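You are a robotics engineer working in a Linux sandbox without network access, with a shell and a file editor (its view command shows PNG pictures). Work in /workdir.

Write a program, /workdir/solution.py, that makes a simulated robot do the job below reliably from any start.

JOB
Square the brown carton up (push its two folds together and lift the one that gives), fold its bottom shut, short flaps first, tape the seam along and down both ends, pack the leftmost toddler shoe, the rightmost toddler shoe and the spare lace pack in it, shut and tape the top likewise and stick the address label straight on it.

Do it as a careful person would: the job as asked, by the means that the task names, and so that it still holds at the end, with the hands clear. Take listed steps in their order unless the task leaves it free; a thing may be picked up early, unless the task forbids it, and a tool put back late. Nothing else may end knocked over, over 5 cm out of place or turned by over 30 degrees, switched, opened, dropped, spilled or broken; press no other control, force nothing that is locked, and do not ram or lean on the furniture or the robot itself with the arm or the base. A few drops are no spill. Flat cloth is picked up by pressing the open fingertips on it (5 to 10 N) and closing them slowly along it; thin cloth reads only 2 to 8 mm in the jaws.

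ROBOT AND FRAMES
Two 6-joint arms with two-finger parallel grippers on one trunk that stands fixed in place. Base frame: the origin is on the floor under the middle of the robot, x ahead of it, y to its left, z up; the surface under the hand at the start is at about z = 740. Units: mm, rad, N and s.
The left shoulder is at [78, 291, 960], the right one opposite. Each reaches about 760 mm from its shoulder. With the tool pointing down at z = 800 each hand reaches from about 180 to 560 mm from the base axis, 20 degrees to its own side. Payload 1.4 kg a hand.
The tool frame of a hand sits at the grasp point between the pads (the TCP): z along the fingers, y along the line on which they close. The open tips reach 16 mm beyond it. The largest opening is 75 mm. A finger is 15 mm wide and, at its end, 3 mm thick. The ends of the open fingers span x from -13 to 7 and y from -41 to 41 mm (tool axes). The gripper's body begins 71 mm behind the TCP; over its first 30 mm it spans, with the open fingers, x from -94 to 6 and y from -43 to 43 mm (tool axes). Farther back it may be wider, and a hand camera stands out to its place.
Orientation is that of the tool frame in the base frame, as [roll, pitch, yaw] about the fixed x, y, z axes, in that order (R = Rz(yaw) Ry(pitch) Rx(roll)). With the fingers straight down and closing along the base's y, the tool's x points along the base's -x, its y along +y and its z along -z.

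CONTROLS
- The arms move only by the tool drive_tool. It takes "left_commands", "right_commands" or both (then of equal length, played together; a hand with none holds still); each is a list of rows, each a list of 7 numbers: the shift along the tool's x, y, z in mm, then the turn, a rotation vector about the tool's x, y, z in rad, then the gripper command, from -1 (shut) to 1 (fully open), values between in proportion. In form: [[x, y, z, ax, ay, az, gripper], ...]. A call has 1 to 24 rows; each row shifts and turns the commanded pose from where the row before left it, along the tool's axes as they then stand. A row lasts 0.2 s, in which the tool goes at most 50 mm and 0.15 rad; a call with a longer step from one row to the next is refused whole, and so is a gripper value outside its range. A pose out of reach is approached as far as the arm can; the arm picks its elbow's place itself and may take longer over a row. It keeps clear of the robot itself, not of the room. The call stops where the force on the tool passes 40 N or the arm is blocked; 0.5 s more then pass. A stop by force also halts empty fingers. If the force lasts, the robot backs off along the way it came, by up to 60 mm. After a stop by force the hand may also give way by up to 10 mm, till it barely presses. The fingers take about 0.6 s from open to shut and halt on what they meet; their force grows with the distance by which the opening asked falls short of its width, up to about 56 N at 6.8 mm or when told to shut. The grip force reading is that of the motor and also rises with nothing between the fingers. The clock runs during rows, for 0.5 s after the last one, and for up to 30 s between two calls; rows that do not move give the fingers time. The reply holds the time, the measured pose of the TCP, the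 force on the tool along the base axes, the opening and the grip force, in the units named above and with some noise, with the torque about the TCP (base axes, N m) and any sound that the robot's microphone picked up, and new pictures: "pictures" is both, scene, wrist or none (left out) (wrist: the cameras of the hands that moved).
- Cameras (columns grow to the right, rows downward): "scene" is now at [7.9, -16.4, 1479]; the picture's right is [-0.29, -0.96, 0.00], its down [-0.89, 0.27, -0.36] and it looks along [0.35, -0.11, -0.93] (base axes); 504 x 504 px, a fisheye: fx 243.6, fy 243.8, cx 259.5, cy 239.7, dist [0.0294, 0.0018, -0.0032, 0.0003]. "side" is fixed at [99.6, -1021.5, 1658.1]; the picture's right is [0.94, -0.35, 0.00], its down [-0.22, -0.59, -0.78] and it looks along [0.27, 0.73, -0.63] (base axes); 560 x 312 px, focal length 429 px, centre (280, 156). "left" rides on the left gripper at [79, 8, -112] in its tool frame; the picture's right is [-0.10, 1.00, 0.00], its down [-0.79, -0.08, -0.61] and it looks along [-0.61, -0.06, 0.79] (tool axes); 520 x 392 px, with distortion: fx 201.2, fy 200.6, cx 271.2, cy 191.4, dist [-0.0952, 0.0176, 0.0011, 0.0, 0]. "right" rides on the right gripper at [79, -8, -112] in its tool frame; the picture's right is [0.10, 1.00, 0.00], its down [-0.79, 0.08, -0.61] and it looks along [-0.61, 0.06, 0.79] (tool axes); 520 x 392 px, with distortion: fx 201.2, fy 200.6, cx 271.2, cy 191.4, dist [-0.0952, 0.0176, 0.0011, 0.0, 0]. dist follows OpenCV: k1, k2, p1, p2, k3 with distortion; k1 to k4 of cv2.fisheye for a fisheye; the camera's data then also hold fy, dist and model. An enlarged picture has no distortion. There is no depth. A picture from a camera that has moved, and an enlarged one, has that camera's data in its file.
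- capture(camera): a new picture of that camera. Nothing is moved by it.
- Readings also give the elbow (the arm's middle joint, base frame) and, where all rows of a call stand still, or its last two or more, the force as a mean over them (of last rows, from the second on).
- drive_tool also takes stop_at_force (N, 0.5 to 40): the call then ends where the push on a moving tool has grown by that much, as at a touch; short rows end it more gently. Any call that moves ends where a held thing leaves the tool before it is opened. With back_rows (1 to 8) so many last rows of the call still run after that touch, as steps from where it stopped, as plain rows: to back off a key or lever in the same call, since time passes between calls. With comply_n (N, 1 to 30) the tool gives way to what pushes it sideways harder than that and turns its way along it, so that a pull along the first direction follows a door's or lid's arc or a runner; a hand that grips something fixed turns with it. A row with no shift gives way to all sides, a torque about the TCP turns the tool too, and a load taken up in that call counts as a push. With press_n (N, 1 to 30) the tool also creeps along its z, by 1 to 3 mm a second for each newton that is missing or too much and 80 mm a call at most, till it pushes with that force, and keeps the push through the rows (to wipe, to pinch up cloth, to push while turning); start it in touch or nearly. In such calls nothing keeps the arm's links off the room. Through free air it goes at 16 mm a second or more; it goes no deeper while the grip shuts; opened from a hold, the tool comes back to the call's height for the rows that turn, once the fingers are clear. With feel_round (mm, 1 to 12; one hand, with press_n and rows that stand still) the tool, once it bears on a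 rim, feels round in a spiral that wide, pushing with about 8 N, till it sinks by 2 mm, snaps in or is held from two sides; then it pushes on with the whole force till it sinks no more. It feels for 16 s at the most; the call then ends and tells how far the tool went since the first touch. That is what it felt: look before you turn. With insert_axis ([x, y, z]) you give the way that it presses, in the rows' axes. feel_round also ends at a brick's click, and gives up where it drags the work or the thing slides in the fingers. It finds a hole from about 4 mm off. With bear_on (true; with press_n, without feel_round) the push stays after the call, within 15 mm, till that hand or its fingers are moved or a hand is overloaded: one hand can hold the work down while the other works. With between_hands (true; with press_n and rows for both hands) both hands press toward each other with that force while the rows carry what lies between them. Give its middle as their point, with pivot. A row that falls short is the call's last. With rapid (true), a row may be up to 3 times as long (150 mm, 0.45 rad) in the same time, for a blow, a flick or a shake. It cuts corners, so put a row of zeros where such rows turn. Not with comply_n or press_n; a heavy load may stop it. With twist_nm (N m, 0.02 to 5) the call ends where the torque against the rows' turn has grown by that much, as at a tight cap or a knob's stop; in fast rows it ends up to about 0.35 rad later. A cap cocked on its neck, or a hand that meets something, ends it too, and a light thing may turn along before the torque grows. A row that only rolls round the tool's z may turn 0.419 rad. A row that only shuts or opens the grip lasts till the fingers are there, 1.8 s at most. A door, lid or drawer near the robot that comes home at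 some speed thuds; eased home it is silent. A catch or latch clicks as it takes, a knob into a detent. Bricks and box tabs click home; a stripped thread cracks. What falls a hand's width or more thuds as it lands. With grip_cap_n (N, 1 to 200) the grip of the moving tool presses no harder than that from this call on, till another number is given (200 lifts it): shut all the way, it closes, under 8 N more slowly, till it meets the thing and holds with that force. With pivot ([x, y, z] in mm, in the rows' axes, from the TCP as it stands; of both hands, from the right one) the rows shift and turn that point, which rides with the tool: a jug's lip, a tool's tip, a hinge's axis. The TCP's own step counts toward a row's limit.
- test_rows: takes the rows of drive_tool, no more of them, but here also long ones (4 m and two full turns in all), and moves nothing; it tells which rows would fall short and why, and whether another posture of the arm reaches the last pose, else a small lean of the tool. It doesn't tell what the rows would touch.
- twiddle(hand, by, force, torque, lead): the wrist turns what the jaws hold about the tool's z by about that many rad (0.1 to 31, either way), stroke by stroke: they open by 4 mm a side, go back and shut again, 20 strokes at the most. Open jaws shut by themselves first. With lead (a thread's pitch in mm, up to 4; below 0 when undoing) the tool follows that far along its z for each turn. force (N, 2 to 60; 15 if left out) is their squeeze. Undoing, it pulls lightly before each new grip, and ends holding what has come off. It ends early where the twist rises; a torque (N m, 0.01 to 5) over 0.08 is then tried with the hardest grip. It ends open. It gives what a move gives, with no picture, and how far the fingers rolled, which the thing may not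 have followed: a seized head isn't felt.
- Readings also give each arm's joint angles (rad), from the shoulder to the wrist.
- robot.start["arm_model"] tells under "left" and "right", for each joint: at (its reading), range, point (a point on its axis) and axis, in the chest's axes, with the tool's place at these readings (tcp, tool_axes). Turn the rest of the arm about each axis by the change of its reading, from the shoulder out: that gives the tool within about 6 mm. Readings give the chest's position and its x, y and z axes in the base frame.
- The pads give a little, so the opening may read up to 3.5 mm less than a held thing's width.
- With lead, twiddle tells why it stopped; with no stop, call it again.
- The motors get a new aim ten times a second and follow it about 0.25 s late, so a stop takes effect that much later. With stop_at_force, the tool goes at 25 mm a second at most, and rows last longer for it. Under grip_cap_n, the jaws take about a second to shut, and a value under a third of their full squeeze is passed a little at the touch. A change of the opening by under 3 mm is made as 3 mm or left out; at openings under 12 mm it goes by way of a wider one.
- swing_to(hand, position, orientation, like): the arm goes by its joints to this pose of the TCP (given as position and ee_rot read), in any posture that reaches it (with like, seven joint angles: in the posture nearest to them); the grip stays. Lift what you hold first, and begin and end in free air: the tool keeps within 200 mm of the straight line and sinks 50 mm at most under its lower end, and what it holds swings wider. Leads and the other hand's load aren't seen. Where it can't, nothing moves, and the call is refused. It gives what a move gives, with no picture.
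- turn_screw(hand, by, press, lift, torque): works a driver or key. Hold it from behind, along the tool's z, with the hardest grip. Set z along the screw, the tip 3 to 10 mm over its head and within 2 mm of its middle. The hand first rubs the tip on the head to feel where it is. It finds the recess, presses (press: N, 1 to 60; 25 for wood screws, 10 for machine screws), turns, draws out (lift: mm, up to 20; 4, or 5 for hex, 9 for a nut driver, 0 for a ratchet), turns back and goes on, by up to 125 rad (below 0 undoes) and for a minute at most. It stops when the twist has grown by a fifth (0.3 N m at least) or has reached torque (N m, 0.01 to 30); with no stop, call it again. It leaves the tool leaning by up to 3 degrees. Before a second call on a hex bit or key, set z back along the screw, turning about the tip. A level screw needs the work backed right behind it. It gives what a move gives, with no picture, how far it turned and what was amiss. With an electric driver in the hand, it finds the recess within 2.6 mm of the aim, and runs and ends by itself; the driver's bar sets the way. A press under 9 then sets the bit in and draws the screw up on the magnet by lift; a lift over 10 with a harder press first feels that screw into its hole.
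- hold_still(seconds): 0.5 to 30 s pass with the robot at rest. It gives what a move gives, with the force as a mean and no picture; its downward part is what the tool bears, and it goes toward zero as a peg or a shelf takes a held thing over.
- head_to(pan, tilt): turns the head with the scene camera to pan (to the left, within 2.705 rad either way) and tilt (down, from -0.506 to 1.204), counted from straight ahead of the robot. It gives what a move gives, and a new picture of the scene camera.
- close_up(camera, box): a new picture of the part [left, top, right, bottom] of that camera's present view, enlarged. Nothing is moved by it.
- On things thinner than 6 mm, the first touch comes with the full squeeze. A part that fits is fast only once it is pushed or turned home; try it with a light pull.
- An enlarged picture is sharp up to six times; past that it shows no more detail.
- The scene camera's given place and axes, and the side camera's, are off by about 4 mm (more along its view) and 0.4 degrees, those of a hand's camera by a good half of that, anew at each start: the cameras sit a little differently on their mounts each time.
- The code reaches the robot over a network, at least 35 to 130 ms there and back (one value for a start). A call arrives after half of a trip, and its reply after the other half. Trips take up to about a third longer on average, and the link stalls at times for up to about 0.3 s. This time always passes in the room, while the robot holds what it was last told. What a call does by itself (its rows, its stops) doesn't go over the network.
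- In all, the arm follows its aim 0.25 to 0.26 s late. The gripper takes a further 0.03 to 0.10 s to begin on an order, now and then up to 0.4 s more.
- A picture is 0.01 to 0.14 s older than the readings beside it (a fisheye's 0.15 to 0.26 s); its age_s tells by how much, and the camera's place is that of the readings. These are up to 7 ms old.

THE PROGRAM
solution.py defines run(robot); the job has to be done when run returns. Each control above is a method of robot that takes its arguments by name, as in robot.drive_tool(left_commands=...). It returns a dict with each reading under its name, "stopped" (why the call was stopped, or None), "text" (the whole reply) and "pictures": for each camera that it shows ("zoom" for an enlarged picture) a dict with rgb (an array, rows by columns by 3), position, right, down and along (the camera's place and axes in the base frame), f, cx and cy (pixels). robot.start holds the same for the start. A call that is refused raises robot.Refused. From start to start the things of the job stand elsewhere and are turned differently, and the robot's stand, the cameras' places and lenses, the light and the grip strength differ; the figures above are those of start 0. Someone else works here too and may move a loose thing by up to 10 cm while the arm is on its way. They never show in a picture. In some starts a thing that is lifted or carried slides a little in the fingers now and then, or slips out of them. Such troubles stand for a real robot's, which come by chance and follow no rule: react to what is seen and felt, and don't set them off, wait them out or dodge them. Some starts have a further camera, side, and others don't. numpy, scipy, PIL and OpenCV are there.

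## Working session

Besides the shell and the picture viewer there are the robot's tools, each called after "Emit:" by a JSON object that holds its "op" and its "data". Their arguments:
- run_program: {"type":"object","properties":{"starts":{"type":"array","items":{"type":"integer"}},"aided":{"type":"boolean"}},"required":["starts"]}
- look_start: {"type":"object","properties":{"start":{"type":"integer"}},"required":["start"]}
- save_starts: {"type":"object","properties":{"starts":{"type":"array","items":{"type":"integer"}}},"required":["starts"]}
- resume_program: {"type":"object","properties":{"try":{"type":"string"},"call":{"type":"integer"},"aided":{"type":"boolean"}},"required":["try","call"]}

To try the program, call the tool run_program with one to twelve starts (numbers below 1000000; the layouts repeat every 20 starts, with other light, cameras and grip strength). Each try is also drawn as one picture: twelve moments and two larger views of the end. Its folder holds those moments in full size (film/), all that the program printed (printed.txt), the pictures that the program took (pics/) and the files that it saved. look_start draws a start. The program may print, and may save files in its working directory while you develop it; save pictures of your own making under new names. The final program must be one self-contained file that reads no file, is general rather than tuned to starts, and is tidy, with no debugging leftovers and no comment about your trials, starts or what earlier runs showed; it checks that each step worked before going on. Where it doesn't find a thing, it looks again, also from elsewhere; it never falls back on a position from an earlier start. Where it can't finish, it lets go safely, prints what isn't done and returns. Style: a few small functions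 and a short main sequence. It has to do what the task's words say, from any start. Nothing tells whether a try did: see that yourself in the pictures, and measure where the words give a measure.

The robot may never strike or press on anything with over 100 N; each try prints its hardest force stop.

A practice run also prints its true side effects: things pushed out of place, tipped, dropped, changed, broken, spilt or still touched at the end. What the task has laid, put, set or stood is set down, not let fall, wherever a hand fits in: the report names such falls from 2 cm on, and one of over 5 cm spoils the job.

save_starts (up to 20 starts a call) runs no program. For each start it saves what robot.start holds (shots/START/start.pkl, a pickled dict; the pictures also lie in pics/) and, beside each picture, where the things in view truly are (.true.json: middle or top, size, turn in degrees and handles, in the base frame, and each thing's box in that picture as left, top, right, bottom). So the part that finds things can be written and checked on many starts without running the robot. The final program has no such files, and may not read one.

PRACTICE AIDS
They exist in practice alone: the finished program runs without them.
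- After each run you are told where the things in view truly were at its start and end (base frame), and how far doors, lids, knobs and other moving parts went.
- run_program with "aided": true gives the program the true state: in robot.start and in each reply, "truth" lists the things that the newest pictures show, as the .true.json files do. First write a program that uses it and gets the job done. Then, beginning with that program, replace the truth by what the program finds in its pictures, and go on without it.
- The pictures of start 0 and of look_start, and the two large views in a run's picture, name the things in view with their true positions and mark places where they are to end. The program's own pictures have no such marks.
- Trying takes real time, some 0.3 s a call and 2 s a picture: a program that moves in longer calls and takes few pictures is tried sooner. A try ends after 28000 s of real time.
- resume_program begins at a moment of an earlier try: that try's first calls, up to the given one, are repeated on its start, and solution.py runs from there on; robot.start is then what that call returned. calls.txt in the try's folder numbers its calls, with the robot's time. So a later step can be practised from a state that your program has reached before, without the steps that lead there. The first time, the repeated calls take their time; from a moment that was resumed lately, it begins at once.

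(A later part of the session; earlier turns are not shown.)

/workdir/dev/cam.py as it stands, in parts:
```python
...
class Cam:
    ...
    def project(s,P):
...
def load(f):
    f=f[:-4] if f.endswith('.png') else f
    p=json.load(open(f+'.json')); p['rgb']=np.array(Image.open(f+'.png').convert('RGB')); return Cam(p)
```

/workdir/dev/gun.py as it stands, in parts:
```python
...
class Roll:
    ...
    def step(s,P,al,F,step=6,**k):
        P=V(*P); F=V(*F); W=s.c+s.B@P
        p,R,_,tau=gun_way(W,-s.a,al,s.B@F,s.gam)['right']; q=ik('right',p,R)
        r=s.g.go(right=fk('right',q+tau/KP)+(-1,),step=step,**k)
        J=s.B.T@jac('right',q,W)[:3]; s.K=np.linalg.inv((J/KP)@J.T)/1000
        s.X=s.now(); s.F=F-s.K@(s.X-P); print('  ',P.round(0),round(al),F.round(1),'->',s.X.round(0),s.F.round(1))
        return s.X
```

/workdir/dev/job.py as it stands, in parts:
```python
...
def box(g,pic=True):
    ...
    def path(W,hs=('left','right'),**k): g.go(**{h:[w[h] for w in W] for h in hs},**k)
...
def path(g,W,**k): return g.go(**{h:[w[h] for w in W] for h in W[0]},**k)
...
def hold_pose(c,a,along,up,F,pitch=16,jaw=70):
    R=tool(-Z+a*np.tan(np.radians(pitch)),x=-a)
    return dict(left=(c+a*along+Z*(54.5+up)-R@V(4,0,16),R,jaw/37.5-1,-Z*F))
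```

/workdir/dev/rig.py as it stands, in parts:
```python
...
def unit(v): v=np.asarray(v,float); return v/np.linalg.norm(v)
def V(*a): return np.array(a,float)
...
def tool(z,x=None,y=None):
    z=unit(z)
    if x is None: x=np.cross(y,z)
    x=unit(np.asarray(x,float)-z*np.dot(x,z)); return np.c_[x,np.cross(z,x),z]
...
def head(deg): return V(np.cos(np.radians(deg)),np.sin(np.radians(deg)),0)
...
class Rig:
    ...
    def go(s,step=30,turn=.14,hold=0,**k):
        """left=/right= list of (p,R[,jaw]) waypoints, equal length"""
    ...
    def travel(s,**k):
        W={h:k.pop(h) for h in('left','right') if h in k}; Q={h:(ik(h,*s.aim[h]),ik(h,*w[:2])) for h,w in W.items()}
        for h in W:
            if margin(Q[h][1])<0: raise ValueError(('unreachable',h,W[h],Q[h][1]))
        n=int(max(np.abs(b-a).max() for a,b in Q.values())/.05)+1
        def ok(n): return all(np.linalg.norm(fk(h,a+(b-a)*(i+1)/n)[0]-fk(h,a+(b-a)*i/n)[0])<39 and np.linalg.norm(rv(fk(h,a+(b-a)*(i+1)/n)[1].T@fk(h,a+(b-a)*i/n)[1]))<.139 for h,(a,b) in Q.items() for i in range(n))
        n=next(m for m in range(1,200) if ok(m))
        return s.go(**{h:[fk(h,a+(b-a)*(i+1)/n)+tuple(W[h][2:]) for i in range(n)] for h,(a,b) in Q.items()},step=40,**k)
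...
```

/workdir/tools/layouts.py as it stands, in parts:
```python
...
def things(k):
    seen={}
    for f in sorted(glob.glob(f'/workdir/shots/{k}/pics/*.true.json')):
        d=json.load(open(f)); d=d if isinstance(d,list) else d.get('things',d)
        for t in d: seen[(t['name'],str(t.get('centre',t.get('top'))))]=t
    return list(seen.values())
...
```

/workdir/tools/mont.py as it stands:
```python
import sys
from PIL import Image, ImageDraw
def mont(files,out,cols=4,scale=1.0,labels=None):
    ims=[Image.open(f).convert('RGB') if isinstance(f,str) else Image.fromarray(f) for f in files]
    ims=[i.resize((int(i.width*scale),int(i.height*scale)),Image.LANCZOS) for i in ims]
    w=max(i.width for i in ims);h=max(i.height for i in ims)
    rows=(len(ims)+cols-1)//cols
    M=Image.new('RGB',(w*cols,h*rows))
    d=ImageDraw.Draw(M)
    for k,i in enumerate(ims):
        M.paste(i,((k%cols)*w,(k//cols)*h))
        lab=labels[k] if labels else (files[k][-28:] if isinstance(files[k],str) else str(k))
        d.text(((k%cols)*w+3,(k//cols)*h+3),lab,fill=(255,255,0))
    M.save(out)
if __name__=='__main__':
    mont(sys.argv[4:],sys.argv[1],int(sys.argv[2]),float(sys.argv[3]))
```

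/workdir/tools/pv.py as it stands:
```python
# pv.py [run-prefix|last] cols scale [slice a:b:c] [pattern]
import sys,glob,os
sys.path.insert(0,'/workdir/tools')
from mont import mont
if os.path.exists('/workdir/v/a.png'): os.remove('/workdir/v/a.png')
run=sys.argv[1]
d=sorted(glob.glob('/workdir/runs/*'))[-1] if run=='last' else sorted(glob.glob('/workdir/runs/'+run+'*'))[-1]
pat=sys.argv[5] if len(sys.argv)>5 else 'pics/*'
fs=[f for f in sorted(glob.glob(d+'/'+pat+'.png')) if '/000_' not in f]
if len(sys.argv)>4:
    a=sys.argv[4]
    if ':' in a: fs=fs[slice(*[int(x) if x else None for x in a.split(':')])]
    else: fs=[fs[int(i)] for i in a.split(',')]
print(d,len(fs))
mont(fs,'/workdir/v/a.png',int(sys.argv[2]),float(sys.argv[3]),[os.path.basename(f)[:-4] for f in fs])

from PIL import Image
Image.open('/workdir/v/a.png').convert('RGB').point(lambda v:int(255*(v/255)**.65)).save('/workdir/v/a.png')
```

Emit:
{"op": "resume_program", "data": {"try": "035_start3", "call": 173, "aided": true}}

```text
start 3: the program crashed; ended at 234 s after 29 calls; force stops 0; side effects: shoe carton on the floor; parcel gun is still touched; picture: runs/037_start3/film.png
truly, at the start (base frame, mm): brown carton middle [405.0, -44.0, 742.0], turned -102.0 degrees; toddler shoe middle [570.0, 231.0, 771.0], turned -128.0 degrees; brown carton inside top [362.0, -34.0, 828.0], turned -102.0 degrees; toddler shoe middle [501.0, 129.0, 771.0], turned -113.0 degrees; spare lace pack middle [434.0, 261.0, 754.0], turned -31.0 degrees; address label middle [673.0, 30.0, 815.0], turned -102.0 degrees; brown carton front bottom flap middle [313.0, -24.0, 742.0], turned to 0.0 degrees (shut 90.0, open 0.0); brown carton left bottom flap middle [325.0, 10.0, 749.0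], turned to 0.0 degrees (shut 90.0, open 0.0); brown carton back bottom flap middle [278.0, -190.0, 752.0], turned to 0.0 degrees (shut 90.0, open 0.0); brown carton right bottom flap middle [274.0, -225.0, 745.0], turned to -0.0 degrees (shut 90.0, open 0.0); brown carton left wall middle [413.0, -9.0, 749.0], turned to 2.0 degrees (shut 90.0, open 0.0); brown carton back wall middle [370.0, -210.0, 752.0], turned to 178.0 degrees (shut 90.0, open 0.0); brown carton right wall middle [362.0, -244.0, 745.0], turned to 2.0 degrees (shut 90.0, open 0.0); brown carton left top flap middle [500.0, -28.0, 749.0], turned to 0.0 degrees (shut 90.0, open 0.0); brown carton front top flap middle [497.0, -63.0, 742.0], turned to 0.0 degrees (shut 90.0, open 0.0); brown carton back top flap middle [461.0, -229.0, 752.0], turned to 0.0 degrees (shut 90.0, open 0.0)
truly, at the end (base frame, mm): brown carton middle [213.0, 204.0, 60.0], turned -106.0 degrees; toddler shoe middle [570.0, 231.0, 771.0], turned -129.0 degrees; toddler shoe middle [543.0, 170.0, 771.0], turned -154.0 degrees; spare lace pack middle [504.0, 323.0, 754.0], turned -83.0 degrees; address label middle [673.0, 30.0, 815.0], turned -102.0 degrees; red tape gun middle [371.0, -184.0, 975.0], turned 145.0 degrees; carton leaflet middle [658.0, -373.0, 873.0], turned -107.0 degrees
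truly, parts that move: brown carton front bottom flap turns from 90 (shut) to 0 (open) degrees: 0 at the start, 0 to 90.4 on the way, 70 at the end; brown carton left bottom flap turns from 90 (shut) to 0 (open) degrees: 0 at the start, 0 to 96.1 on the way, 96.1 at the end; brown carton back bottom flap turns from 90 (shut) to 0 (open) degrees: 0 at the start, 0 to 87.3 on the way, 61.4 at the end; brown carton right bottom flap turns from 90 (shut) to 0 (open) degrees: -0 at the start, -0 to 91.2 on the way, 88.9 at the end; brown carton left wall turns from 90 (shut) to 0 (open) degrees: 2 at the start, 2 to 88.3 on the way, 88.3 at the end; brown carton back wall turns from 90 (shut) to 0 (open) degrees: 178 at the start, 91.7 to 178 on the way, 91.7 at the end; brown carton right wall turns from 90 (shut) to 0 (open) degrees: 2 at the start, 2 to 88.3 on the way, 88.3 at the end; brown carton left top flap turns from 90 (shut) to 0 (open) degrees: 0 at the start, 0 to 1.1 on the way, 1.1 at the end
.] 100 [-0.   0.2 -0.8] -> [156.   3.   7.] [-0.3  0.2 -1.2]
   [139.   0.   5.] 100 [-1.   0.2 -1.2] -> [145.   1.   5.] [-1.4  0.4 -1.5]
   [145.   0.   5.] 100 [-2.   0.4 -1.5] -> [145.   1.   5.] [-1.9  0.1 -1.3]
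   [145.   0.  12.] 100 [-2.   0.1 -1.3] -> [145.  -0.   7.] [-1.6 -1.1  0.9]
   [145.   0.  20.] 100 [-2.  -1.1  0.9] -> [144.  -1.  20.] [-2.  -0.8  0.7]
   [145.   0.  28.] 100 [-2.  -0.8  0.7] -> [144.  -2.  30.] [-2.2  0.1 -0.5]
   [145.   0.  36.] 100 [-2.   0.1 -0.5] -> [145.  -1.  36.] [-2.   0.2 -0.7]
   [145.   0.  44.] 100 [-2.   0.2 -0.7] -> [144.  -1.  44.] [-2.   0.3 -0.8]
   [145.   0.  52.] 100 [-2.   0.3 -0.8] -> [144.   0.  53.] [-2.   0.4 -1. ]
   [145.   0.  58.] 100 [-2.   0.4 -1. ] -> [141.  -0.  59.] [-1.8  0.4 -1.2]
   [145.   0.  62.] 100 [-2.   0.4 -1.2] -> [141.  -0.  61.] [-1.6 -0.  -0.6]
   [145.   0.  65.] 100 [-2.  -0.  -0.6] -> [141.  -0.  66.] [-1.7 -0.2 -0.6]
   [145.   0.  68.] 100 [-2.  -0.2 -0.6] -> [139.  -1.  70.] [-1.7 -0.  -1.1]
   [145.   0.  71.] 100 [-2.  -0.  -1.1] -> [136.   0.  73.] [-1.4 -0.3 -1.1]
   [121.   0.  66.] 100 [ 0.  -0.3 -6. ] -> [144. -15.  42.] [-1.2 -0.1 -1.3]
   ! ['heard: rip']
   [106.   0.  42.] 98 [-1.2 -0.1 -6. ] -> [142. -15.  20.] [-3.7  0.7 -2.4]
   ! ['heard: rip']
   [91.  0. 20.] 95 [-3.7  0.7 -6. ] -> [138.  -9.   3.] [-6.9  1.2 -3.1]
   [76.  0.  3.] 93 [-6.9  1.2 -6. ] -> [115.  -6.  -9.] [-9.7  1.1 -3.4]
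   ! ['right hand out of reach, approached as far as the arm can: row 2 (row 2: the arm would meet the other arm; short by 4.0 mm and 0.0 rad)']
   [61.  0. -9.] 90 [-9.7  1.1 -6. ] -> [115.  -5. -10.] [-13.9   4.3  -9.2]
   ! ['left hand out of reach, approached as far as the arm can: row 1 (row 1: the arm would meet the other arm; short by 6.0 mm and 0.017 rad)']
   STOP stopped in row 16 (left hand): the arm was blocked (forearm on something outside); the com
Traceback (most recent call last):
  File "solution.py", line 20, in run
    g.travel(left=(V(250,520,1000),tool(-Z,x=-head(50)))); box(g)
                                                           ~~~^^^
  File "/workdir/dev/job.py", line 8, in box
    c=(P['l']+P['r'])/2 if 'l' in P and 'r' in P else (P['b']+P['f'])/2
                                                       ~^^^^^
KeyError: 'b'
```

```bash
cd /workdir
cat > solution.py <<'E'
import sys; sys.path.insert(0,'/workdir/dev')
from job import *
def run(robot):
    g=Rig(robot); GRASP[:]=(-58,-17.5,-10)
    c=V(358.5,-109,876); a=head(-61); f=np.cross(Z,a); r=Roll(g,c,a); al=100
    zoom=lambda cam='side',h=45:g.zoom(cam,c+r.B@r.X,h)
    r.step((160,0,5),al,(0,0,0))
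    r.step((145,0,5),al,r.F*[0,1,1]+[-2,0,0])
    for N in(2.5,3,3.5): r.step((r.X[0],0,5),al,r.F*[0,1,1]+[-N,0,0])
    wall=r.X[0]
    for z in (15,30,45,52,58,62,65,68,71,74,77,80):
        r.step((wall,0,z),al,r.F*[0,1,1]+[-3.5,0,0])
        if r.X[0]<wall-22: break
    else: return
    zoom(); r.step((r.X[0],0,r.X[2]),al,r.F*[1,1,0]+[0,0,-3]); x=r.X[0]; gone=False
    while x>-135:
        x-=15 if x>-100 else 6; al=np.interp(x,[-110,-20,60,120],[45,70,90,100])
        r.step((x,0,r.X[2]),al,r.F*[1,1,0]+[0,0,-6])
        if x>0 and r.X[2]<50: return
        if x<70 and not gone:
            gone=True; zoom(); g.go(left=hold_pose(c,a,-50,40,0)['left'][:3],step=10); g.go(left=hold_pose(c,a,-140,70,0,30)['left'][:3])
            g.travel(left=(V(250,520,1000),tool(-Z,x=-head(50)))); box(g)
        if r.X[0]<-120 and r.X[2]<52: break
    zoom(); wall=r.X[0]
    for z in (40,30,20,10):
        r.step((r.X[0],0,z),45,r.F*[0,1,1]*(z<40)+[2.5,0,0])
    zoom(); box(g)
    r.step((r.X[0]-15,0,5),55,(0,0,0)); r.step((r.X[0]-15,0,5),65,(0,0,0)); r.step((r.X[0]-15,0,25),65,(0,0,0));  r.step((-185,0,60),55,(0,0,0))
    g.zoom('scene',c+Z*45,60); g.zoom('side',c+Z*45,70)
E
sed -i "s/print('  ',P.round(0),round(al),F.round(1),'->',s.X.round(0),s.F.round(1))/print(*P.round().astype(int)[::2],round(al),'->',*s.X.round().astype(int),'F',*s.F.round(1))/" dev/gun.py
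```

```text
(no output)
```

Emit:
{"op": "resume_program", "data": {"try": "035_start3", "call": 173, "aided": true}}

```text
start 3: the program ran to its end; ended at 272 s after 56 calls; force stops 0; side effects: parcel gun is still touched; picture: runs/038_start3/film.png
truly, at the start (base frame, mm): brown carton middle [405.0, -44.0, 742.0], turned -102.0 degrees; toddler shoe middle [570.0, 231.0, 771.0], turned -128.0 degrees; brown carton inside top [362.0, -34.0, 828.0], turned -102.0 degrees; toddler shoe middle [501.0, 129.0, 771.0], turned -113.0 degrees; spare lace pack middle [434.0, 261.0, 754.0], turned -31.0 degrees; address label middle [673.0, 30.0, 815.0], turned -102.0 degrees; brown carton front bottom flap middle [313.0, -24.0, 742.0], turned to 0.0 degrees (shut 90.0, open 0.0); brown carton left bottom flap middle [325.0, 10.0, 749.0], turned to 0.0 degrees (shut 90.0, open 0.0); brown carton back bottom flap middle [278.0, -190.0, 752.0], turned to 0.0 degrees (shut 90.0, open 0.0); brown carton right bottom flap middle [274.0, -225.0, 745.0], turned to -0.0 degrees (shut 90.0, open 0.0); brown carton left wall middle [413.0, -9.0, 749.0], turned to 2.0 degrees (shut 90.0, open 0.0); brown carton back wall middle [370.0, -210.0, 752.0], turned to 178.0 degrees (shut 90.0, open 0.0); brown carton right wall middle [362.0, -244.0, 745.0], turned to 2.0 degrees (shut 90.0, open 0.0); brown carton left top flap middle [500.0, -28.0, 749.0], turned to 0.0 degrees (shut 90.0, open 0.0); brown carton front top flap middle [497.0, -63.0, 742.0], turned to 0.0 degrees (shut 90.0, open 0.0); brown carton back top flap middle [461.0, -229.0, 752.0], turned to 0.0 degrees (shut 90.0, open 0.0)
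truly, at the end (base frame, mm): brown carton middle [312.0, -208.0, 876.0], turned -62.0 degrees; toddler shoe middle [570.0, 231.0, 771.0], turned -128.0 degrees; brown carton inside top [388.0, -167.0, 921.0], turned -62.0 degrees; toddler shoe middle [502.0, 130.0, 771.0], turned -114.0 degrees; spare lace pack middle [434.0, 261.0, 754.0], turned -31.0 degrees; address label middle [673.0, 30.0, 815.0], turned -102.0 degrees; red tape gun middle [249.0, 89.0, 1092.0], turned -68.0 degrees; brown carton left wall middle [332.0, -62.0, 876.0], turned to 87.7 degrees (shut 90.0, open 0.0); brown carton left bottom flap middle [351.0, -101.0, 919.0], turned to 96.0 degrees (shut 90.0, open 0.0); brown carton front bottom flap middle [350.0, -187.0, 928.0], turned to 89.4 degrees (shut 90.0, open 0.0); brown carton back bottom flap middle [430.0, -152.0, 927.0], turned to 89.7 degrees (shut 90.0, open 0.0); brown carton left top flap middle [332.0, -63.0, 787.0], turned to 1.1 degrees (shut 90.0, open 0.0); brown carton back wall middle [468.0, -131.0, 876.0], turned to 92.3 degrees (shut 90.0, open 0.0)
truly, parts that move: brown carton front bottom flap turns from 90 (shut) to 0 (open) degrees: 0 at the start, 0 to 90.4 on the way, 89.4 at the end; brown carton left bottom flap turns from 90 (shut) to 0 (open) degrees: 0 at the start, 0 to 96.1 on the way, 96 at the end; brown carton back bottom flap turns from 90 (shut) to 0 (open) degrees: 0 at the start, 0 to 90.3 on the way, 89.7 at the end; brown carton right bottom flap turns from 90 (shut) to 0 (open) degrees: -0 at the start, -0 to 91.3 on the way, 89.7 at the end; brown carton left wall turns from 90 (shut) to 0 (open) degrees: 2 at the start, 2 to 87.7 on the way, 87.7 at the end; brown carton back wall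 turns from 90 (shut) to 0 (open) degrees: 178 at the start, 92.3 to 178 on the way, 92.3 at the end; brown carton right wall turns from 90 (shut) to 0 (open) degrees: 2 at the start, 2 to 87.7 on the way, 87.7 at the end; brown carton left top flap turns from 90 (shut) to 0 (open) degrees: 0 at the start, 0 to 1.1 on the way, 1.1 at the end
-> 144 2 8 F -2.0 -0.0 -1.3
144 5 100 -> 144 2 6 F -2.5 -0.1 -1.5
144 5 100 -> 144 1 5 F -2.9 -0.4 -1.2
144 5 100 -> 142 -1 4 F -3.4 -0.4 -1.1
   ! ['heard: rip']
142 15 100 -> 142 -5 9 F -3.3 -0.7 0.5
142 30 100 -> 141 -4 26 F -3.4 -0.8 1.5
142 45 100 -> 141 -2 44 F -3.5 -0.6 1.5
142 52 100 -> 138 0 57 F -3.5 0.3 -0.4
142 58 100 -> 137 -1 60 F -3.4 0.7 -1.2
142 62 100 -> 135 -1 64 F -3.2 1.1 -1.9
142 65 100 -> 108 -9 70 F -1.8 1.8 -3.4
108 70 100 -> 95 3 70 F -0.4 -0.1 -1.0
   ! ['heard: snap, rip']
80 70 93 -> 82 -7 63 F -0.5 -0.2 -4.7
   ! ['heard: rip']
65 63 91 -> 65 -1 63 F -0.6 -0.1 -6.0
   STOP stopped in row 14 (left hand): the arm was blocked (forearm on something outside); the com
    box [ 357.5 -110.   876. ] a [ 0.48 -0.88  0.  ] w [0.88 0.48 0.  ] bbf=90 bw=92 fbf=90 ftf=3 lbf=96 lw=88 rbf=90 rtf=-0 rw=88
   ! ['heard: rip', 'stops so far: 1']
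50 63 87 -> 46 2 64 F -0.2 -0.2 -6.1
   ! ['stops so far: 1']
35 64 84 -> 36 2 65 F -0.3 -0.5 -5.7
   ! ['heard: rip', 'stops so far: 1']
20 65 80 -> 18 1 65 F -0.2 -0.6 -6.1
   ! ['stops so far: 1']
5 65 76 -> 9 -1 66 F -0.5 -0.3 -6.4
   ! ['heard: rip', 'stops so far: 1']
-10 66 72 -> -14 1 67 F -0.1 -0.1 -6.4
   ! ['heard: rip', 'stops so far: 1']
-25 67 69 -> -22 1 67 F -0.4 -0.4 -5.8
   ! ['heard: rip', 'stops so far: 1']
-40 67 64 -> -43 0 68 F -0.1 -0.1 -6.4
   ! ['stops so far: 1']
-55 68 60 -> -53 1 69 F -0.4 -0.4 -5.8
   ! ['heard: rip', 'stops so far: 1']
-70 69 56 -> -71 1 69 F -0.4 -0.7 -6.0
   ! ['heard: rip', 'stops so far: 1']
-85 69 52 -> -87 1 70 F -0.1 -0.5 -6.6
   ! ['heard: rip', 'stops so far: 1']
-100 70 48 -> -103 0 71 F 0.6 0.2 -6.9
   ! ['stops so far: 1']
-106 71 46 -> -104 0 72 F 0.4 0.1 -5.8
   ! ['stops so far: 1']
-112 72 45 -> -130 2 59 F 1.0 0.2 -4.8
   ! ['stops so far: 1']
-118 59 45 -> -137 2 47 F 2.0 0.5 -5.3
   ! ['stops so far: 1']
-137 40 45 -> -102 0 71 F 1.8 -0.1 -3.6
   ! ['heard: rip', 'stops so far: 1']
-102 30 45 -> -79 -1 53 F 2.6 0.6 -7.1
   ! ['stops so far: 1']
-79 20 45 -> -59 1 51 F 4.2 2.2 -13.4
   ! ['stops so far: 1']
-59 10 45 -> -63 14 47 F 7.6 4.9 -23.8
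    box [ 392.  -168.5  876. ] a [ 0.47 -0.88  0.  ] w [0.88 0.47 0.  ] bbf=90 bw=92 fbf=89 ftf=-1 lbf=96 ltf=1 lw=88 rbf=90 rw=88
   ! ['stops so far: 1']
-78 5 55 -> -59 16 51 F 2.1 2.3 -11.6
   ! ['stops so far: 1']
-74 5 65 -> -56 22 53 F 1.3 4.5 -14.4
   ! ['stops so far: 1']
-71 25 65 -> -67 11 40 F 0.1 0.3 -3.6
   ! ['heard: snap', 'stops so far: 1']
-185 60 55 -> -180 7 76 F 0.9 0.2 -3.7
```

```bash
cd /workdir && python tools/pv.py last 3 0.8 0:6 'pics/*zoom'
```

```text
/workdir/runs/038_start3 6
```

View /workdir/v/a.png

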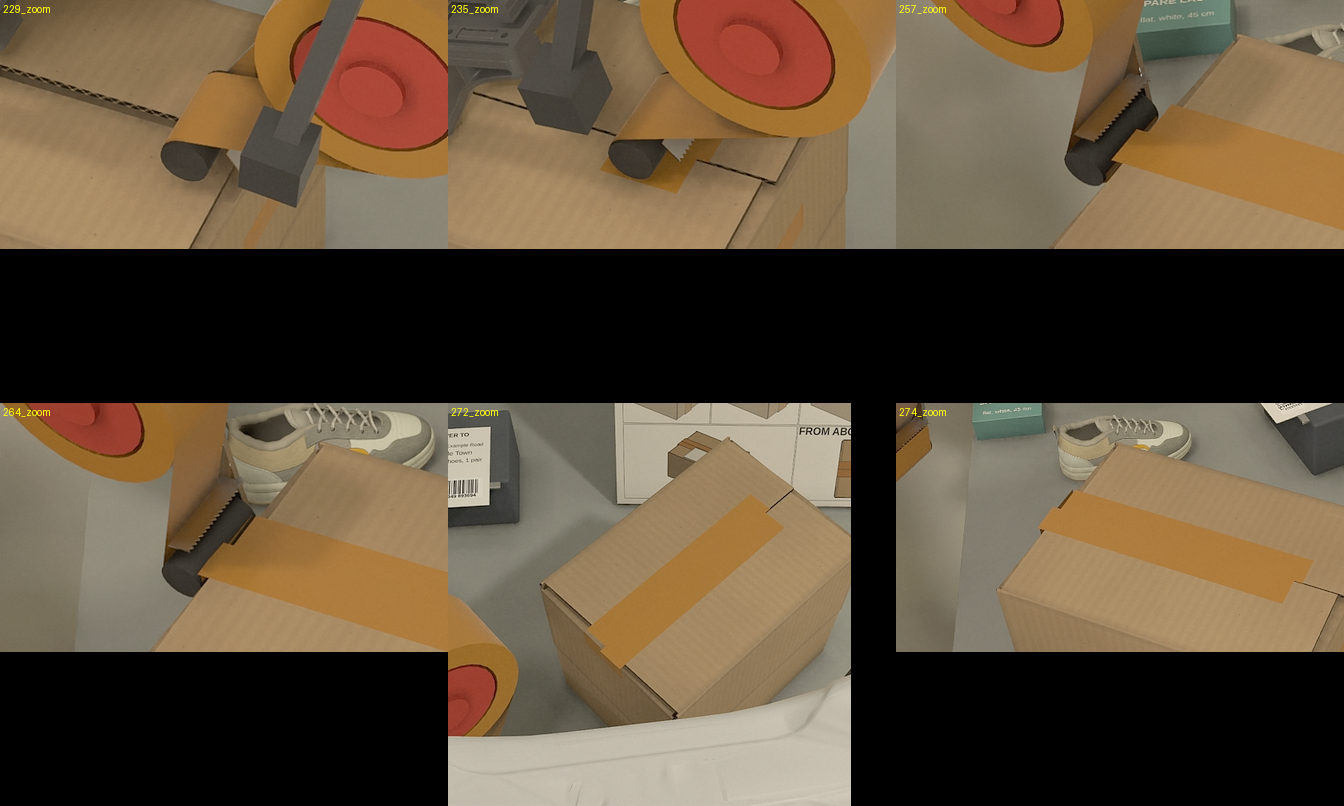

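```bash
cd /workdir
cat tools/layouts.py; python tools/layouts.py 0 1 2 3 4 5 6 7 8 9 10 11 12 13 14 15 16 17 18 19; ls v
```

```text
import sys; sys.path.insert(0,'/workdir/dev')
import json,glob,numpy as np,cv2
from cam import load
from PIL import Image
def things(k):
    seen={}
    for f in sorted(glob.glob(f'/workdir/shots/{k}/pics/*.true.json')):
        d=json.load(open(f)); d=d if isinstance(d,list) else d.get('things',d)
        for t in d: seen[(t['name'],str(t.get('centre',t.get('top'))))]=t
    return list(seen.values())
if __name__=='__main__':
    res=3.2; x0,x1,y0,y1=0,900,-700,400; ims=[]
    for k in map(int,sys.argv[1:]):
        im=load(f'shots/{k}/pics/000_scene.png').top(742,x0,x1,y0,y1,res).copy()
        P=lambda p:(int((y1-p[1])/res),int((x1-p[0])/res))
        for x in range(0,901,100): cv2.line(im,P((x,y0)),P((x,y0+15)),(255,255,0)); cv2.line(im,P((x,-8)),P((x,8)),(255,255,0))
        for y in range(-700,401,100): cv2.line(im,P((392,y)),P((408,y)),(255,255,0))
        for t in things(k):
            if 'flap' in t['name'] or 'wall' in t['name'] or 'centre' not in t or t['name']=='brown carton': continue
            a=np.radians(t['yaw']); ex=np.array([np.cos(a),np.sin(a)]); ey=np.array([-ex[1],ex[0]]); c=np.array(t['centre'][:2]); s=t['size']
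            cv2.polylines(im,[np.array([P(c+ex*i*s[0]/2+ey*j*s[1]/2) for i,j in((1,1),(1,-1),(-1,-1),(-1,1))])],True,(0,255,0))
        cv2.putText(im,str(k),(4,16),0,.6,(255,0,0),2); ims.append(im)
    n=4; ims+=[ims[0]*0]*(-len(ims)%n)
    Image.fromarray(np.vstack([np.hstack(ims[i:i+n]) for i in range(0,len(ims),n)])).save('v/a.png')
a.png
b.png
```

View /workdir/v/a.png

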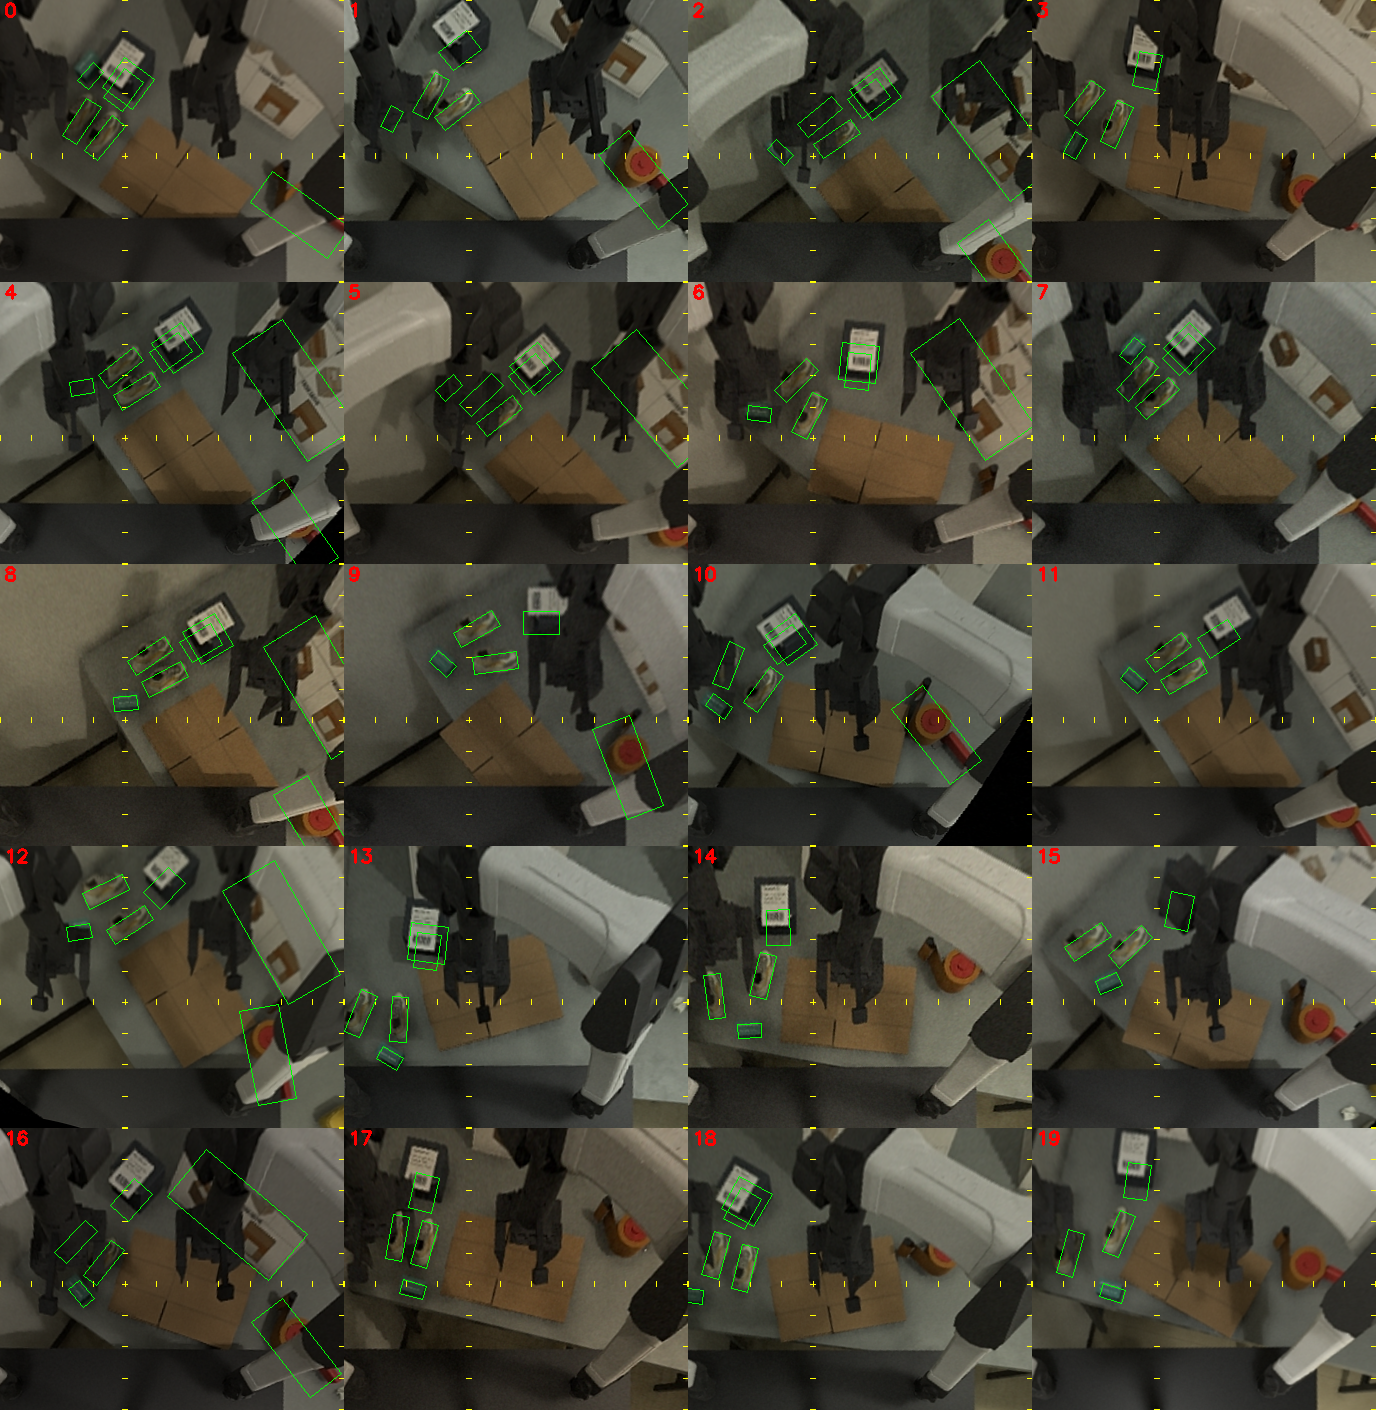

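```bash
cd /workdir && python - <<'E'
import sys; sys.path.insert(0,'tools')
from layouts import *
for k in range(20):
    T=things(k); o=[]
    for t in T:
        n=t['name']
        if 'flap' in n or 'wall' in n or 'inside' in n: continue
        if 'centre' in t: o.append('%s(%d,%d,%d)'%(n.split()[-1][:4] if 'shoe' not in n else 'sh',*t['centre'][:2],t['yaw']))
    print(k,'S' if glob.glob(f'shots/{k}/pics/*side.png') else ' ',*sorted(set(o)))
E
```

```text
0 S feed(633,-11,-126) gun(212,-561,54) labe(611,4,-126) pack(656,110,-42) sh(458,65,-129) sh(511,138,-123)
1 S gun(324,-558,39) labe(738,28,-142) pack(519,246,-28) sh(548,36,-142) sh(593,121,-120)
2 S feed(599,-201,-143) gun(37,-604,37) labe(584,-180,-143) leaf(482,-583,-143) pack(412,104,46) sh(455,-77,-146) sh(526,-23,-140)
3 S cart(405,-44,-102) labe(673,30,-102) pack(434,261,-31) sh(501,129,-113) sh(570,231,-128)
4 S feed(689,-168,-145) gun(107,-543,35) labe(675,-147,-145) leaf(553,-544,-145) pack(563,138,-80) sh(551,-38,-148) sh(625,13,-142)
5 S feed(622,-214,-139) labe(605,-194,-139) leaf(527,-602,-139) pack(561,63,-48) sh(471,-98,-142) sh(539,-40,-136)
6 S cart(331,-134,-107) feed(640,-147,-96) labe(614,-145,-96) leaf(556,-511,-145) pack(477,171,84) sh(472,11,-118) sh(585,53,-135)
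7 S feed(687,-104,-135) labe(669,-86,-135) pack(679,78,140) sh(527,-2,-138) sh(590,62,-132)
8 S feed(660,-266,-149) gun(59,-609,31) labe(647,-244,-149) leaf(504,-634,-149) pack(454,-3,-85) sh(529,-128,-152) sh(606,-82,-146)
9 S cart(352,-83,-142) gun(248,-510,21) labe(711,-232,-180) pack(580,84,-132) sh(583,-84,-173) sh(691,-25,-150)
10 S cart(375,-5,-102) feed(657,69,-144) gun(353,-396,38) labe(642,90,-144) pack(444,300,-126) sh(498,157,-126) sh(574,270,-112)
11 S cart(367,-188,-147) labe(661,-199,-147) pack(526,75,-131) sh(541,-87,-150) sh(616,-38,-144)
12 S gun(231,-458,11) labe(765,-127,-135) leaf(622,-501,-150) pack(623,146,-81) sh(647,-16,-147) sh(754,61,-154)
13 S cart(396,23,-75) feed(588,131,-97) labe(562,134,-97) pack(221,252,59) sh(344,223,-93) sh(363,347,-113)
14 S labe(638,111,-89) pack(309,202,-87) sh(419,314,-83) sh(484,159,-104)
15 S cart(366,-46,-110) labe(691,-72,-101) pack(460,154,-67) sh(578,85,-137) sh(592,221,-146)
16 S gun(196,-548,38) labe(669,-21,-131) leaf(621,-360,-130) pack(369,140,39) sh(468,67,-128) sh(535,156,-134)
17 S labe(692,143,-103) pack(382,179,-106) sh(527,142,-106) sh(548,229,-100)
18 S cart(369,12,-80) feed(665,212,-120) labe(642,225,-120) pack(360,388,-94) sh(450,218,-104) sh(492,310,-106)
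19 S labe(729,63,-98) pack(371,143,-107) sh(498,277,-106) sh(561,121,-113)
```

```bash
cd /workdir && cat dev/cam.py; python - <<'E'
import json
for n in('right','scene'):
    d=json.load(open(f'shots/3/pics/000_{n}.true.json')); d=d if isinstance(d,list) else d.get('things',d)
    for t in d[:4]: print(n,t)
print(json.load(open('shots/3/pics/000_right.json')))
E
python tools/mont.py v/a.png 4 0.62 shots/{0,3,6,9,10,13,16,18}/pics/000_right.png
```

```text
import numpy as np, cv2, json
from PIL import Image
class Cam:
    def __init__(s,p):
        s.rgb=p['rgb']; s.pos=np.array(p['position'],float)
        U,_,V=np.linalg.svd(np.c_[p['right'],p['down'],p['along']]); s.R=U@V
        s.f=np.array([p['f'],p.get('fy',p['f'])]); s.c=np.array([p['cx'],p['cy']]); s.model=p.get('model'); s.dist=np.array(p.get('dist',[0,0,0,0,0]),float)
    def project(s,P):
        Q=(np.asarray(P,float)-s.pos)@s.R
        if s.model=='fisheye':
            r=np.hypot(Q[...,0],Q[...,1])+1e-9; t=np.arctan2(r,Q[...,2]); k=s.dist; t2=t*t
            d=t*(1+t2*(k[0]+t2*(k[1]+t2*(k[2]+t2*k[3]))))
            return Q[...,:2]*(d/r)[...,None]*s.f+s.c
        z=np.maximum(Q[...,2],1e-3); x=Q[...,0]/z;y=Q[...,1]/z; r2=x*x+y*y;k=s.dist
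        g=1+r2*(k[0]+r2*(k[1]+r2*k[4]))
        return np.stack([x*g+2*k[2]*x*y+k[3]*(r2+2*x*x),y*g+k[2]*(r2+2*y*y)+2*k[3]*x*y],-1)*s.f+s.c
    def ray(s,uv):
        uv=np.asarray(uv,float); n=((uv-s.c)/s.f).reshape(-1,1,2)
        if s.model=='fisheye':
            d=np.linalg.norm(n[:,0],axis=1)+1e-12;t=d.copy();k=s.dist
            for _ in range(8): t2=t*t; t=d/(1+t2*(k[0]+t2*(k[1]+t2*(k[2]+t2*k[3]))))
            v=np.c_[n[:,0]*(np.sin(t)/d)[:,None],np.cos(t)]
        else:
            m=cv2.undistortPointsIter(n,np.eye(3),s.dist,None,None,(3,30,1e-9))[:,0]; v=np.c_[m,np.ones(len(m))]; v/=np.linalg.norm(v,axis=1)[:,None]
        return (v@s.R.T).reshape(uv.shape[:-1]+(3,))
    def onz(s,uv,z):
        d=s.ray(uv); return s.pos+d*((z-s.pos[2])/d[...,2])[...,None]
    def top(s,z,x0,x1,y0,y1,res=2.):
        X,Y=np.meshgrid(np.arange(x1,x0,-res),np.arange(y1,y0,-res),indexing='ij')
        uv=s.project(np.stack([X,Y,np.full_like(X,z)],-1)).astype(np.float32)
        return cv2.remap(s.rgb,uv[...,0],uv[...,1],cv2.INTER_CUBIC)
def load(f):
    f=f[:-4] if f.endswith('.png') else f
    p=json.load(open(f+'.json')); p['rgb']=np.array(Image.open(f+'.png').convert('RGB')); return Cam(p)
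right {'name': 'brown carton', 'centre': [405.0, -44.0, 742.0], 'size': [240.0, 101.0, 4.0], 'yaw': -102.0, 'tilt': 0, 'foot_top_z': [740.0, 743.0]}
right {'name': 'toddler shoe', 'centre': [570.0, 231.0, 771.0], 'size': [54.0, 143.0, 63.0], 'yaw': -128.0, 'tilt': 0, 'foot_top_z': [740.0, 803.0], 'box': [369, 201, 412, 232]}
right {'name': 'brown carton inside', 'top': [362.0, -34.0, 828.0], 'size': [228.0, 158.0], 'yaw': -102.0}
right {'name': 'toddler shoe', 'centre': [501.0, 129.0, 771.0], 'size': [54.0, 143.0, 63.0], 'yaw': -113.0, 'tilt': 0, 'foot_top_z': [740.0, 803.0], 'box': [344, 175, 380, 209]}
scene {'name': 'brown carton', 'centre': [405.0, -44.0, 742.0], 'size': [240.0, 101.0, 4.0], 'yaw': -102.0, 'tilt': 0, 'foot_top_z': [740.0, 743.0]}
scene {'name': 'toddler shoe', 'centre': [570.0, 231.0, 771.0], 'size': [54.0, 143.0, 63.0], 'yaw': -128.0, 'tilt': 0, 'foot_top_z': [740.0, 803.0], 'box': [138, 191, 167, 223]}
scene {'name': 'brown carton inside', 'top': [362.0, -34.0, 828.0], 'size': [228.0, 158.0], 'yaw': -102.0}
scene {'name': 'toddler shoe', 'centre': [501.0, 129.0, 771.0], 'size': [54.0, 143.0, 63.0], 'yaw': -113.0, 'tilt': 0, 'foot_top_z': [740.0, 803.0], 'box': [171, 197, 192, 234]}
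{'position': [183.1, -82.1, 1128.6], 'right': [-0.1015, 0.9949, -0.0041], 'down': [0.7831, 0.0825, 0.6163], 'along': [0.6135, 0.0593, -0.7875], 'f': 201.2, 'cx': 271.2, 'cy': 191.4, 'fy': 200.6, 'dist': [-0.0952, 0.0176, 0.0011, 0.0, 0], 'model': 'radial', 'age_s': 0.124}
```

View /workdir/v/a.png

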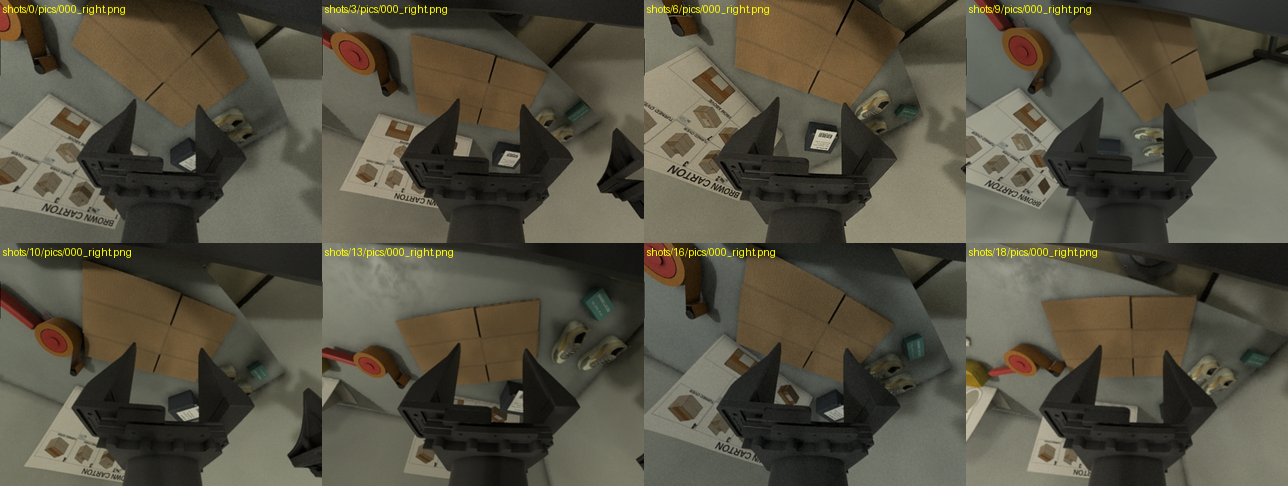

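```bash
cd /workdir && cat > tools/handerr.py <<'E'
import sys; sys.path[:0]=['/workdir/dev','/workdir/tools']
from rig import *; from cam import *; from layouts import things
from scipy.ndimage import map_coordinates,gaussian_filter
from scipy.optimize import least_squares
import pickle
def run(k,name):
    T={t['name']:t for t in things(k)}
    if 'brown carton inside' not in T or 'brown carton left wall' not in T: return
    a=head(T['brown carton inside']['yaw']); u=np.cross(Z,a); L=V(*T['brown carton left wall']['centre'])-a*85; L[2]=740
    segs=[((0,-137,8),(0,137,8)),((410,-137,10),(410,137,10)),((0,-132.6,9),(167,-132.6,12)),((0,132.6,9),(167,132.6,12)),((173,-137,14),(410,-137,10)),((173,137,14),(410,137,10))]
    P=[];D=[]
    for p,q in segs:
        p,q=V(*p),V(*q)
        for t in np.linspace(.04,.96,25): P.append(p+(q-p)*t); D.append(unit(q-p))
    B=np.c_[a,u,Z]; P=L+np.array(P)@B.T; D=np.array(D)@B.T
    c=load(f'shots/{k}/pics/000_{name}.png'); I=gaussian_filter(c.rgb.astype(float),(.7,.7,0)); M=(I[...,0]-I[...,2])/(I.sum(2)+15); M=I[...,0]-I[...,1]*1.05
    pos0,R0=c.pos.copy(),c.R.copy()
    def proj(x,Q): c.pos=pos0+x[:3]; c.R=Rot.from_rotvec(np.radians(x[3:])).as_matrix()@R0; return c.project(Q)
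    x=np.zeros(6); cen=L+a*205
    for w in(25,18,10,5,3,3):
        uv=proj(x,P); t=proj(x,P+D)-uv; n=np.c_[t[:,1],-t[:,0]]; n/=np.linalg.norm(n,axis=1)[:,None]; n*=np.sign(((uv-proj(x,cen))*n).sum(1))[:,None]
        s=np.arange(-w,w+.01,.25); Q=uv[:,None]+n[:,None]*s[:,None]; f=lambda o:map_coordinates(M,[(Q+n[:,None]*o)[...,1]-.5,(Q+n[:,None]*o)[...,0]-.5],order=1,cval=np.nan)
        G=np.nan_to_num(f(-1)-f(1)); j=G.argmax(1); ok=(G.max(1)>5)&(P[:,0]>215); tg=Q[np.arange(len(P)),j]
        if ok.sum()<30: return
        r=least_squares(lambda x:np.r_[((proj(x,P)-tg)*n).sum(1)[ok],x[:3]/25,x[3:]/8],x,loss='cauchy',f_scale=max(.5,w/6)); x=r.x
    S=pickle.load(open(f'shots/{k}/start.pkl','rb')); tcp=V(*S[name+'_position']) if name!='scene' else pos0
    e=pos0+x[:3]+Rot.from_rotvec(np.radians(x[3:])).apply(tcp-pos0)-tcp
    print(k,name,'cam',x[:3].round(),'rot',x[3:].round(1),'tcp',e.round(),'n',(abs(r.fun[:-6])<1).sum(),ok.sum())
for k in range(20):
    for n in('right','left'): run(k,n)
E
python tools/handerr.py
```

```text
0 right cam [10.  6.  7.] rot [-1.2  2.1  2.1] tcp [6. 6. 4.] n 85 99
0 left cam [10. -3. -7.] rot [ 1.1  0.  -2.2] tcp [ 9. -4. -7.] n 84 93
1 right cam [ 2. -7. -0.] rot [0.4 1.2 2. ] tcp [-1. -4. -2.] n 93 109
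1 left cam [91. 38. -3.] rot [ 1.   3.5 -5.4] tcp [83. 33. -8.] n 90 105
2 right cam [21. -1. -2.] rot [1.2 5.4 3.4] tcp [ 9.  6. -9.] n 73 82
2 left cam [13. -6. -8.] rot [3.7 0.5 2.4] tcp [12.  4. -8.] n 66 76
3 right cam [ 9. 12.  3.] rot [-1.4 -0.6 -3.9] tcp [10.  4.  3.] n 109 136
3 left cam [  4.  -3. -19.] rot [ 2.3 -3.1 -1.8] tcp [ 10.  -1. -15.] n 80 104
4 right cam [ -1.   0. -11.] rot [ 0.6 -3.5 -0.2] tcp [ 5.  1. -6.] n 96 100
4 left cam [ -9. -40.   4.] rot [ 0.9 -4.3  8. ] tcp [ -0. -26.  11.] n 81 91
5 right cam [ 2.  8. -6.] rot [ 0.  -0.9 -3.5] tcp [ 4.  3. -5.] n 78 87
5 left cam [  1. -14.  -2.] rot [ 0.5 -1.9 -1.2] tcp [  4. -14.   1.] n 64 75
6 right cam [-12.  32.  -8.] rot [-2.6 -5.6 -0.4] tcp [-1. 26.  0.] n 78 97
6 left cam [15. -3.  2.] rot [-1.5  2.9  2.9] tcp [ 9. -3. -2.] n 68 81
7 right cam [12. -2.  4.] rot [-2.7  1.5  0.8] tcp [ 9. -6.  2.] n 94 107
7 left cam [34. 12. -6.] rot [3.8 3.6 4.3] tcp [ 27.  26. -11.] n 67 86
8 right cam [10.  9.  3.] rot [ 0.1  2.8 -6.5] tcp [ 5.  1. -1.] n 87 94
8 left cam [ 23. -21.   1.] rot [ 0.6  0.9 -2.2] tcp [ 21. -22.  -0.] n 51 60
9 right cam [ 8.  6. -0.] rot [-0.9 -0.2  0.8] tcp [8. 6. 0.] n 95 96
9 left cam [-1. -6.  2.] rot [ 0.6 -0.4  1.6] tcp [-0. -2.  3.] n 40 58
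10 right cam [11.  6. -3.] rot [-1.5  1.4 -0.4] tcp [ 9.  2. -5.] n 84 101
10 left cam [ -6.   4. -27.] rot [-0.7 -4.  -1.7] tcp [  2.   1. -21.] n 77 89
11 right cam [13.  8.  0.] rot [-2.   2.7  1.7] tcp [ 7.  6. -4.] n 87 94
11 left cam [ 18. -29.  -0.] rot [-0.6  1.4  1. ] tcp [ 15. -28.  -2.] n 62 71
12 right cam [-1. -1. -4.] rot [ 0.9 -2.8 -2.2] tcp [ 4. -2. -0.] n 100 121
12 left cam [22. 11.  5.] rot [ 0.   2.2 -3.8] tcp [17.  6.  2.] n 78 94
13 right cam [15.  5. -3.] rot [-3.1  2.  -0.1] tcp [11. -2. -6.] n 96 118
13 left cam [8. 3. 5.] rot [ 1.1  1.7 -3. ] tcp [5. 2. 3.] n 114 128
14 right cam [14.  8.  4.] rot [-1.2  2.5 -2.7] tcp [10.  2.  1.] n 106 127
14 left cam [16.  0. -1.] rot [4.3 1.9 0.9] tcp [12. 10. -4.] n 97 126
15 right cam [ 3.  1. -3.] rot [ 2.4 -0.3  4. ] tcp [ 3. 11. -2.] n 86 114
15 left cam [ 11. -21.  -7.] rot [-0.9 -0.1 -0.6] tcp [ 11. -23.  -7.] n 77 88
16 right cam [12. 10. -2.] rot [-4.9  0.7 -0.7] tcp [11. -1. -3.] n 96 120
16 left cam [ 6.  9. -7.] rot [-2.9 -0.4 -4.5] tcp [ 6. -3. -6.] n 92 120
17 right cam [ 9. 14. -2.] rot [-0.7  0.2 -3. ] tcp [ 9.  8. -2.] n 104 130
17 left cam [10. -3.  2.] rot [ 1.9 -1.1  0.1] tcp [12.  1.  4.] n 102 131
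18 right cam [13.  0.  1.] rot [-1.8  2.   1.7] tcp [ 9. -1. -1.] n 95 119
18 left cam [ 7.  3. -5.] rot [ 0.7  0.8 -0.6] tcp [ 6.  4. -6.] n 119 137
19 right cam [7. 5. 4.] rot [-1.   0.6 -0.8] tcp [6. 2. 3.] n 105 136
19 left cam [ 30.   8. -22.] rot [-1.2  1.7 -1. ] tcp [ 26.   4. -24.] n 77 103
```

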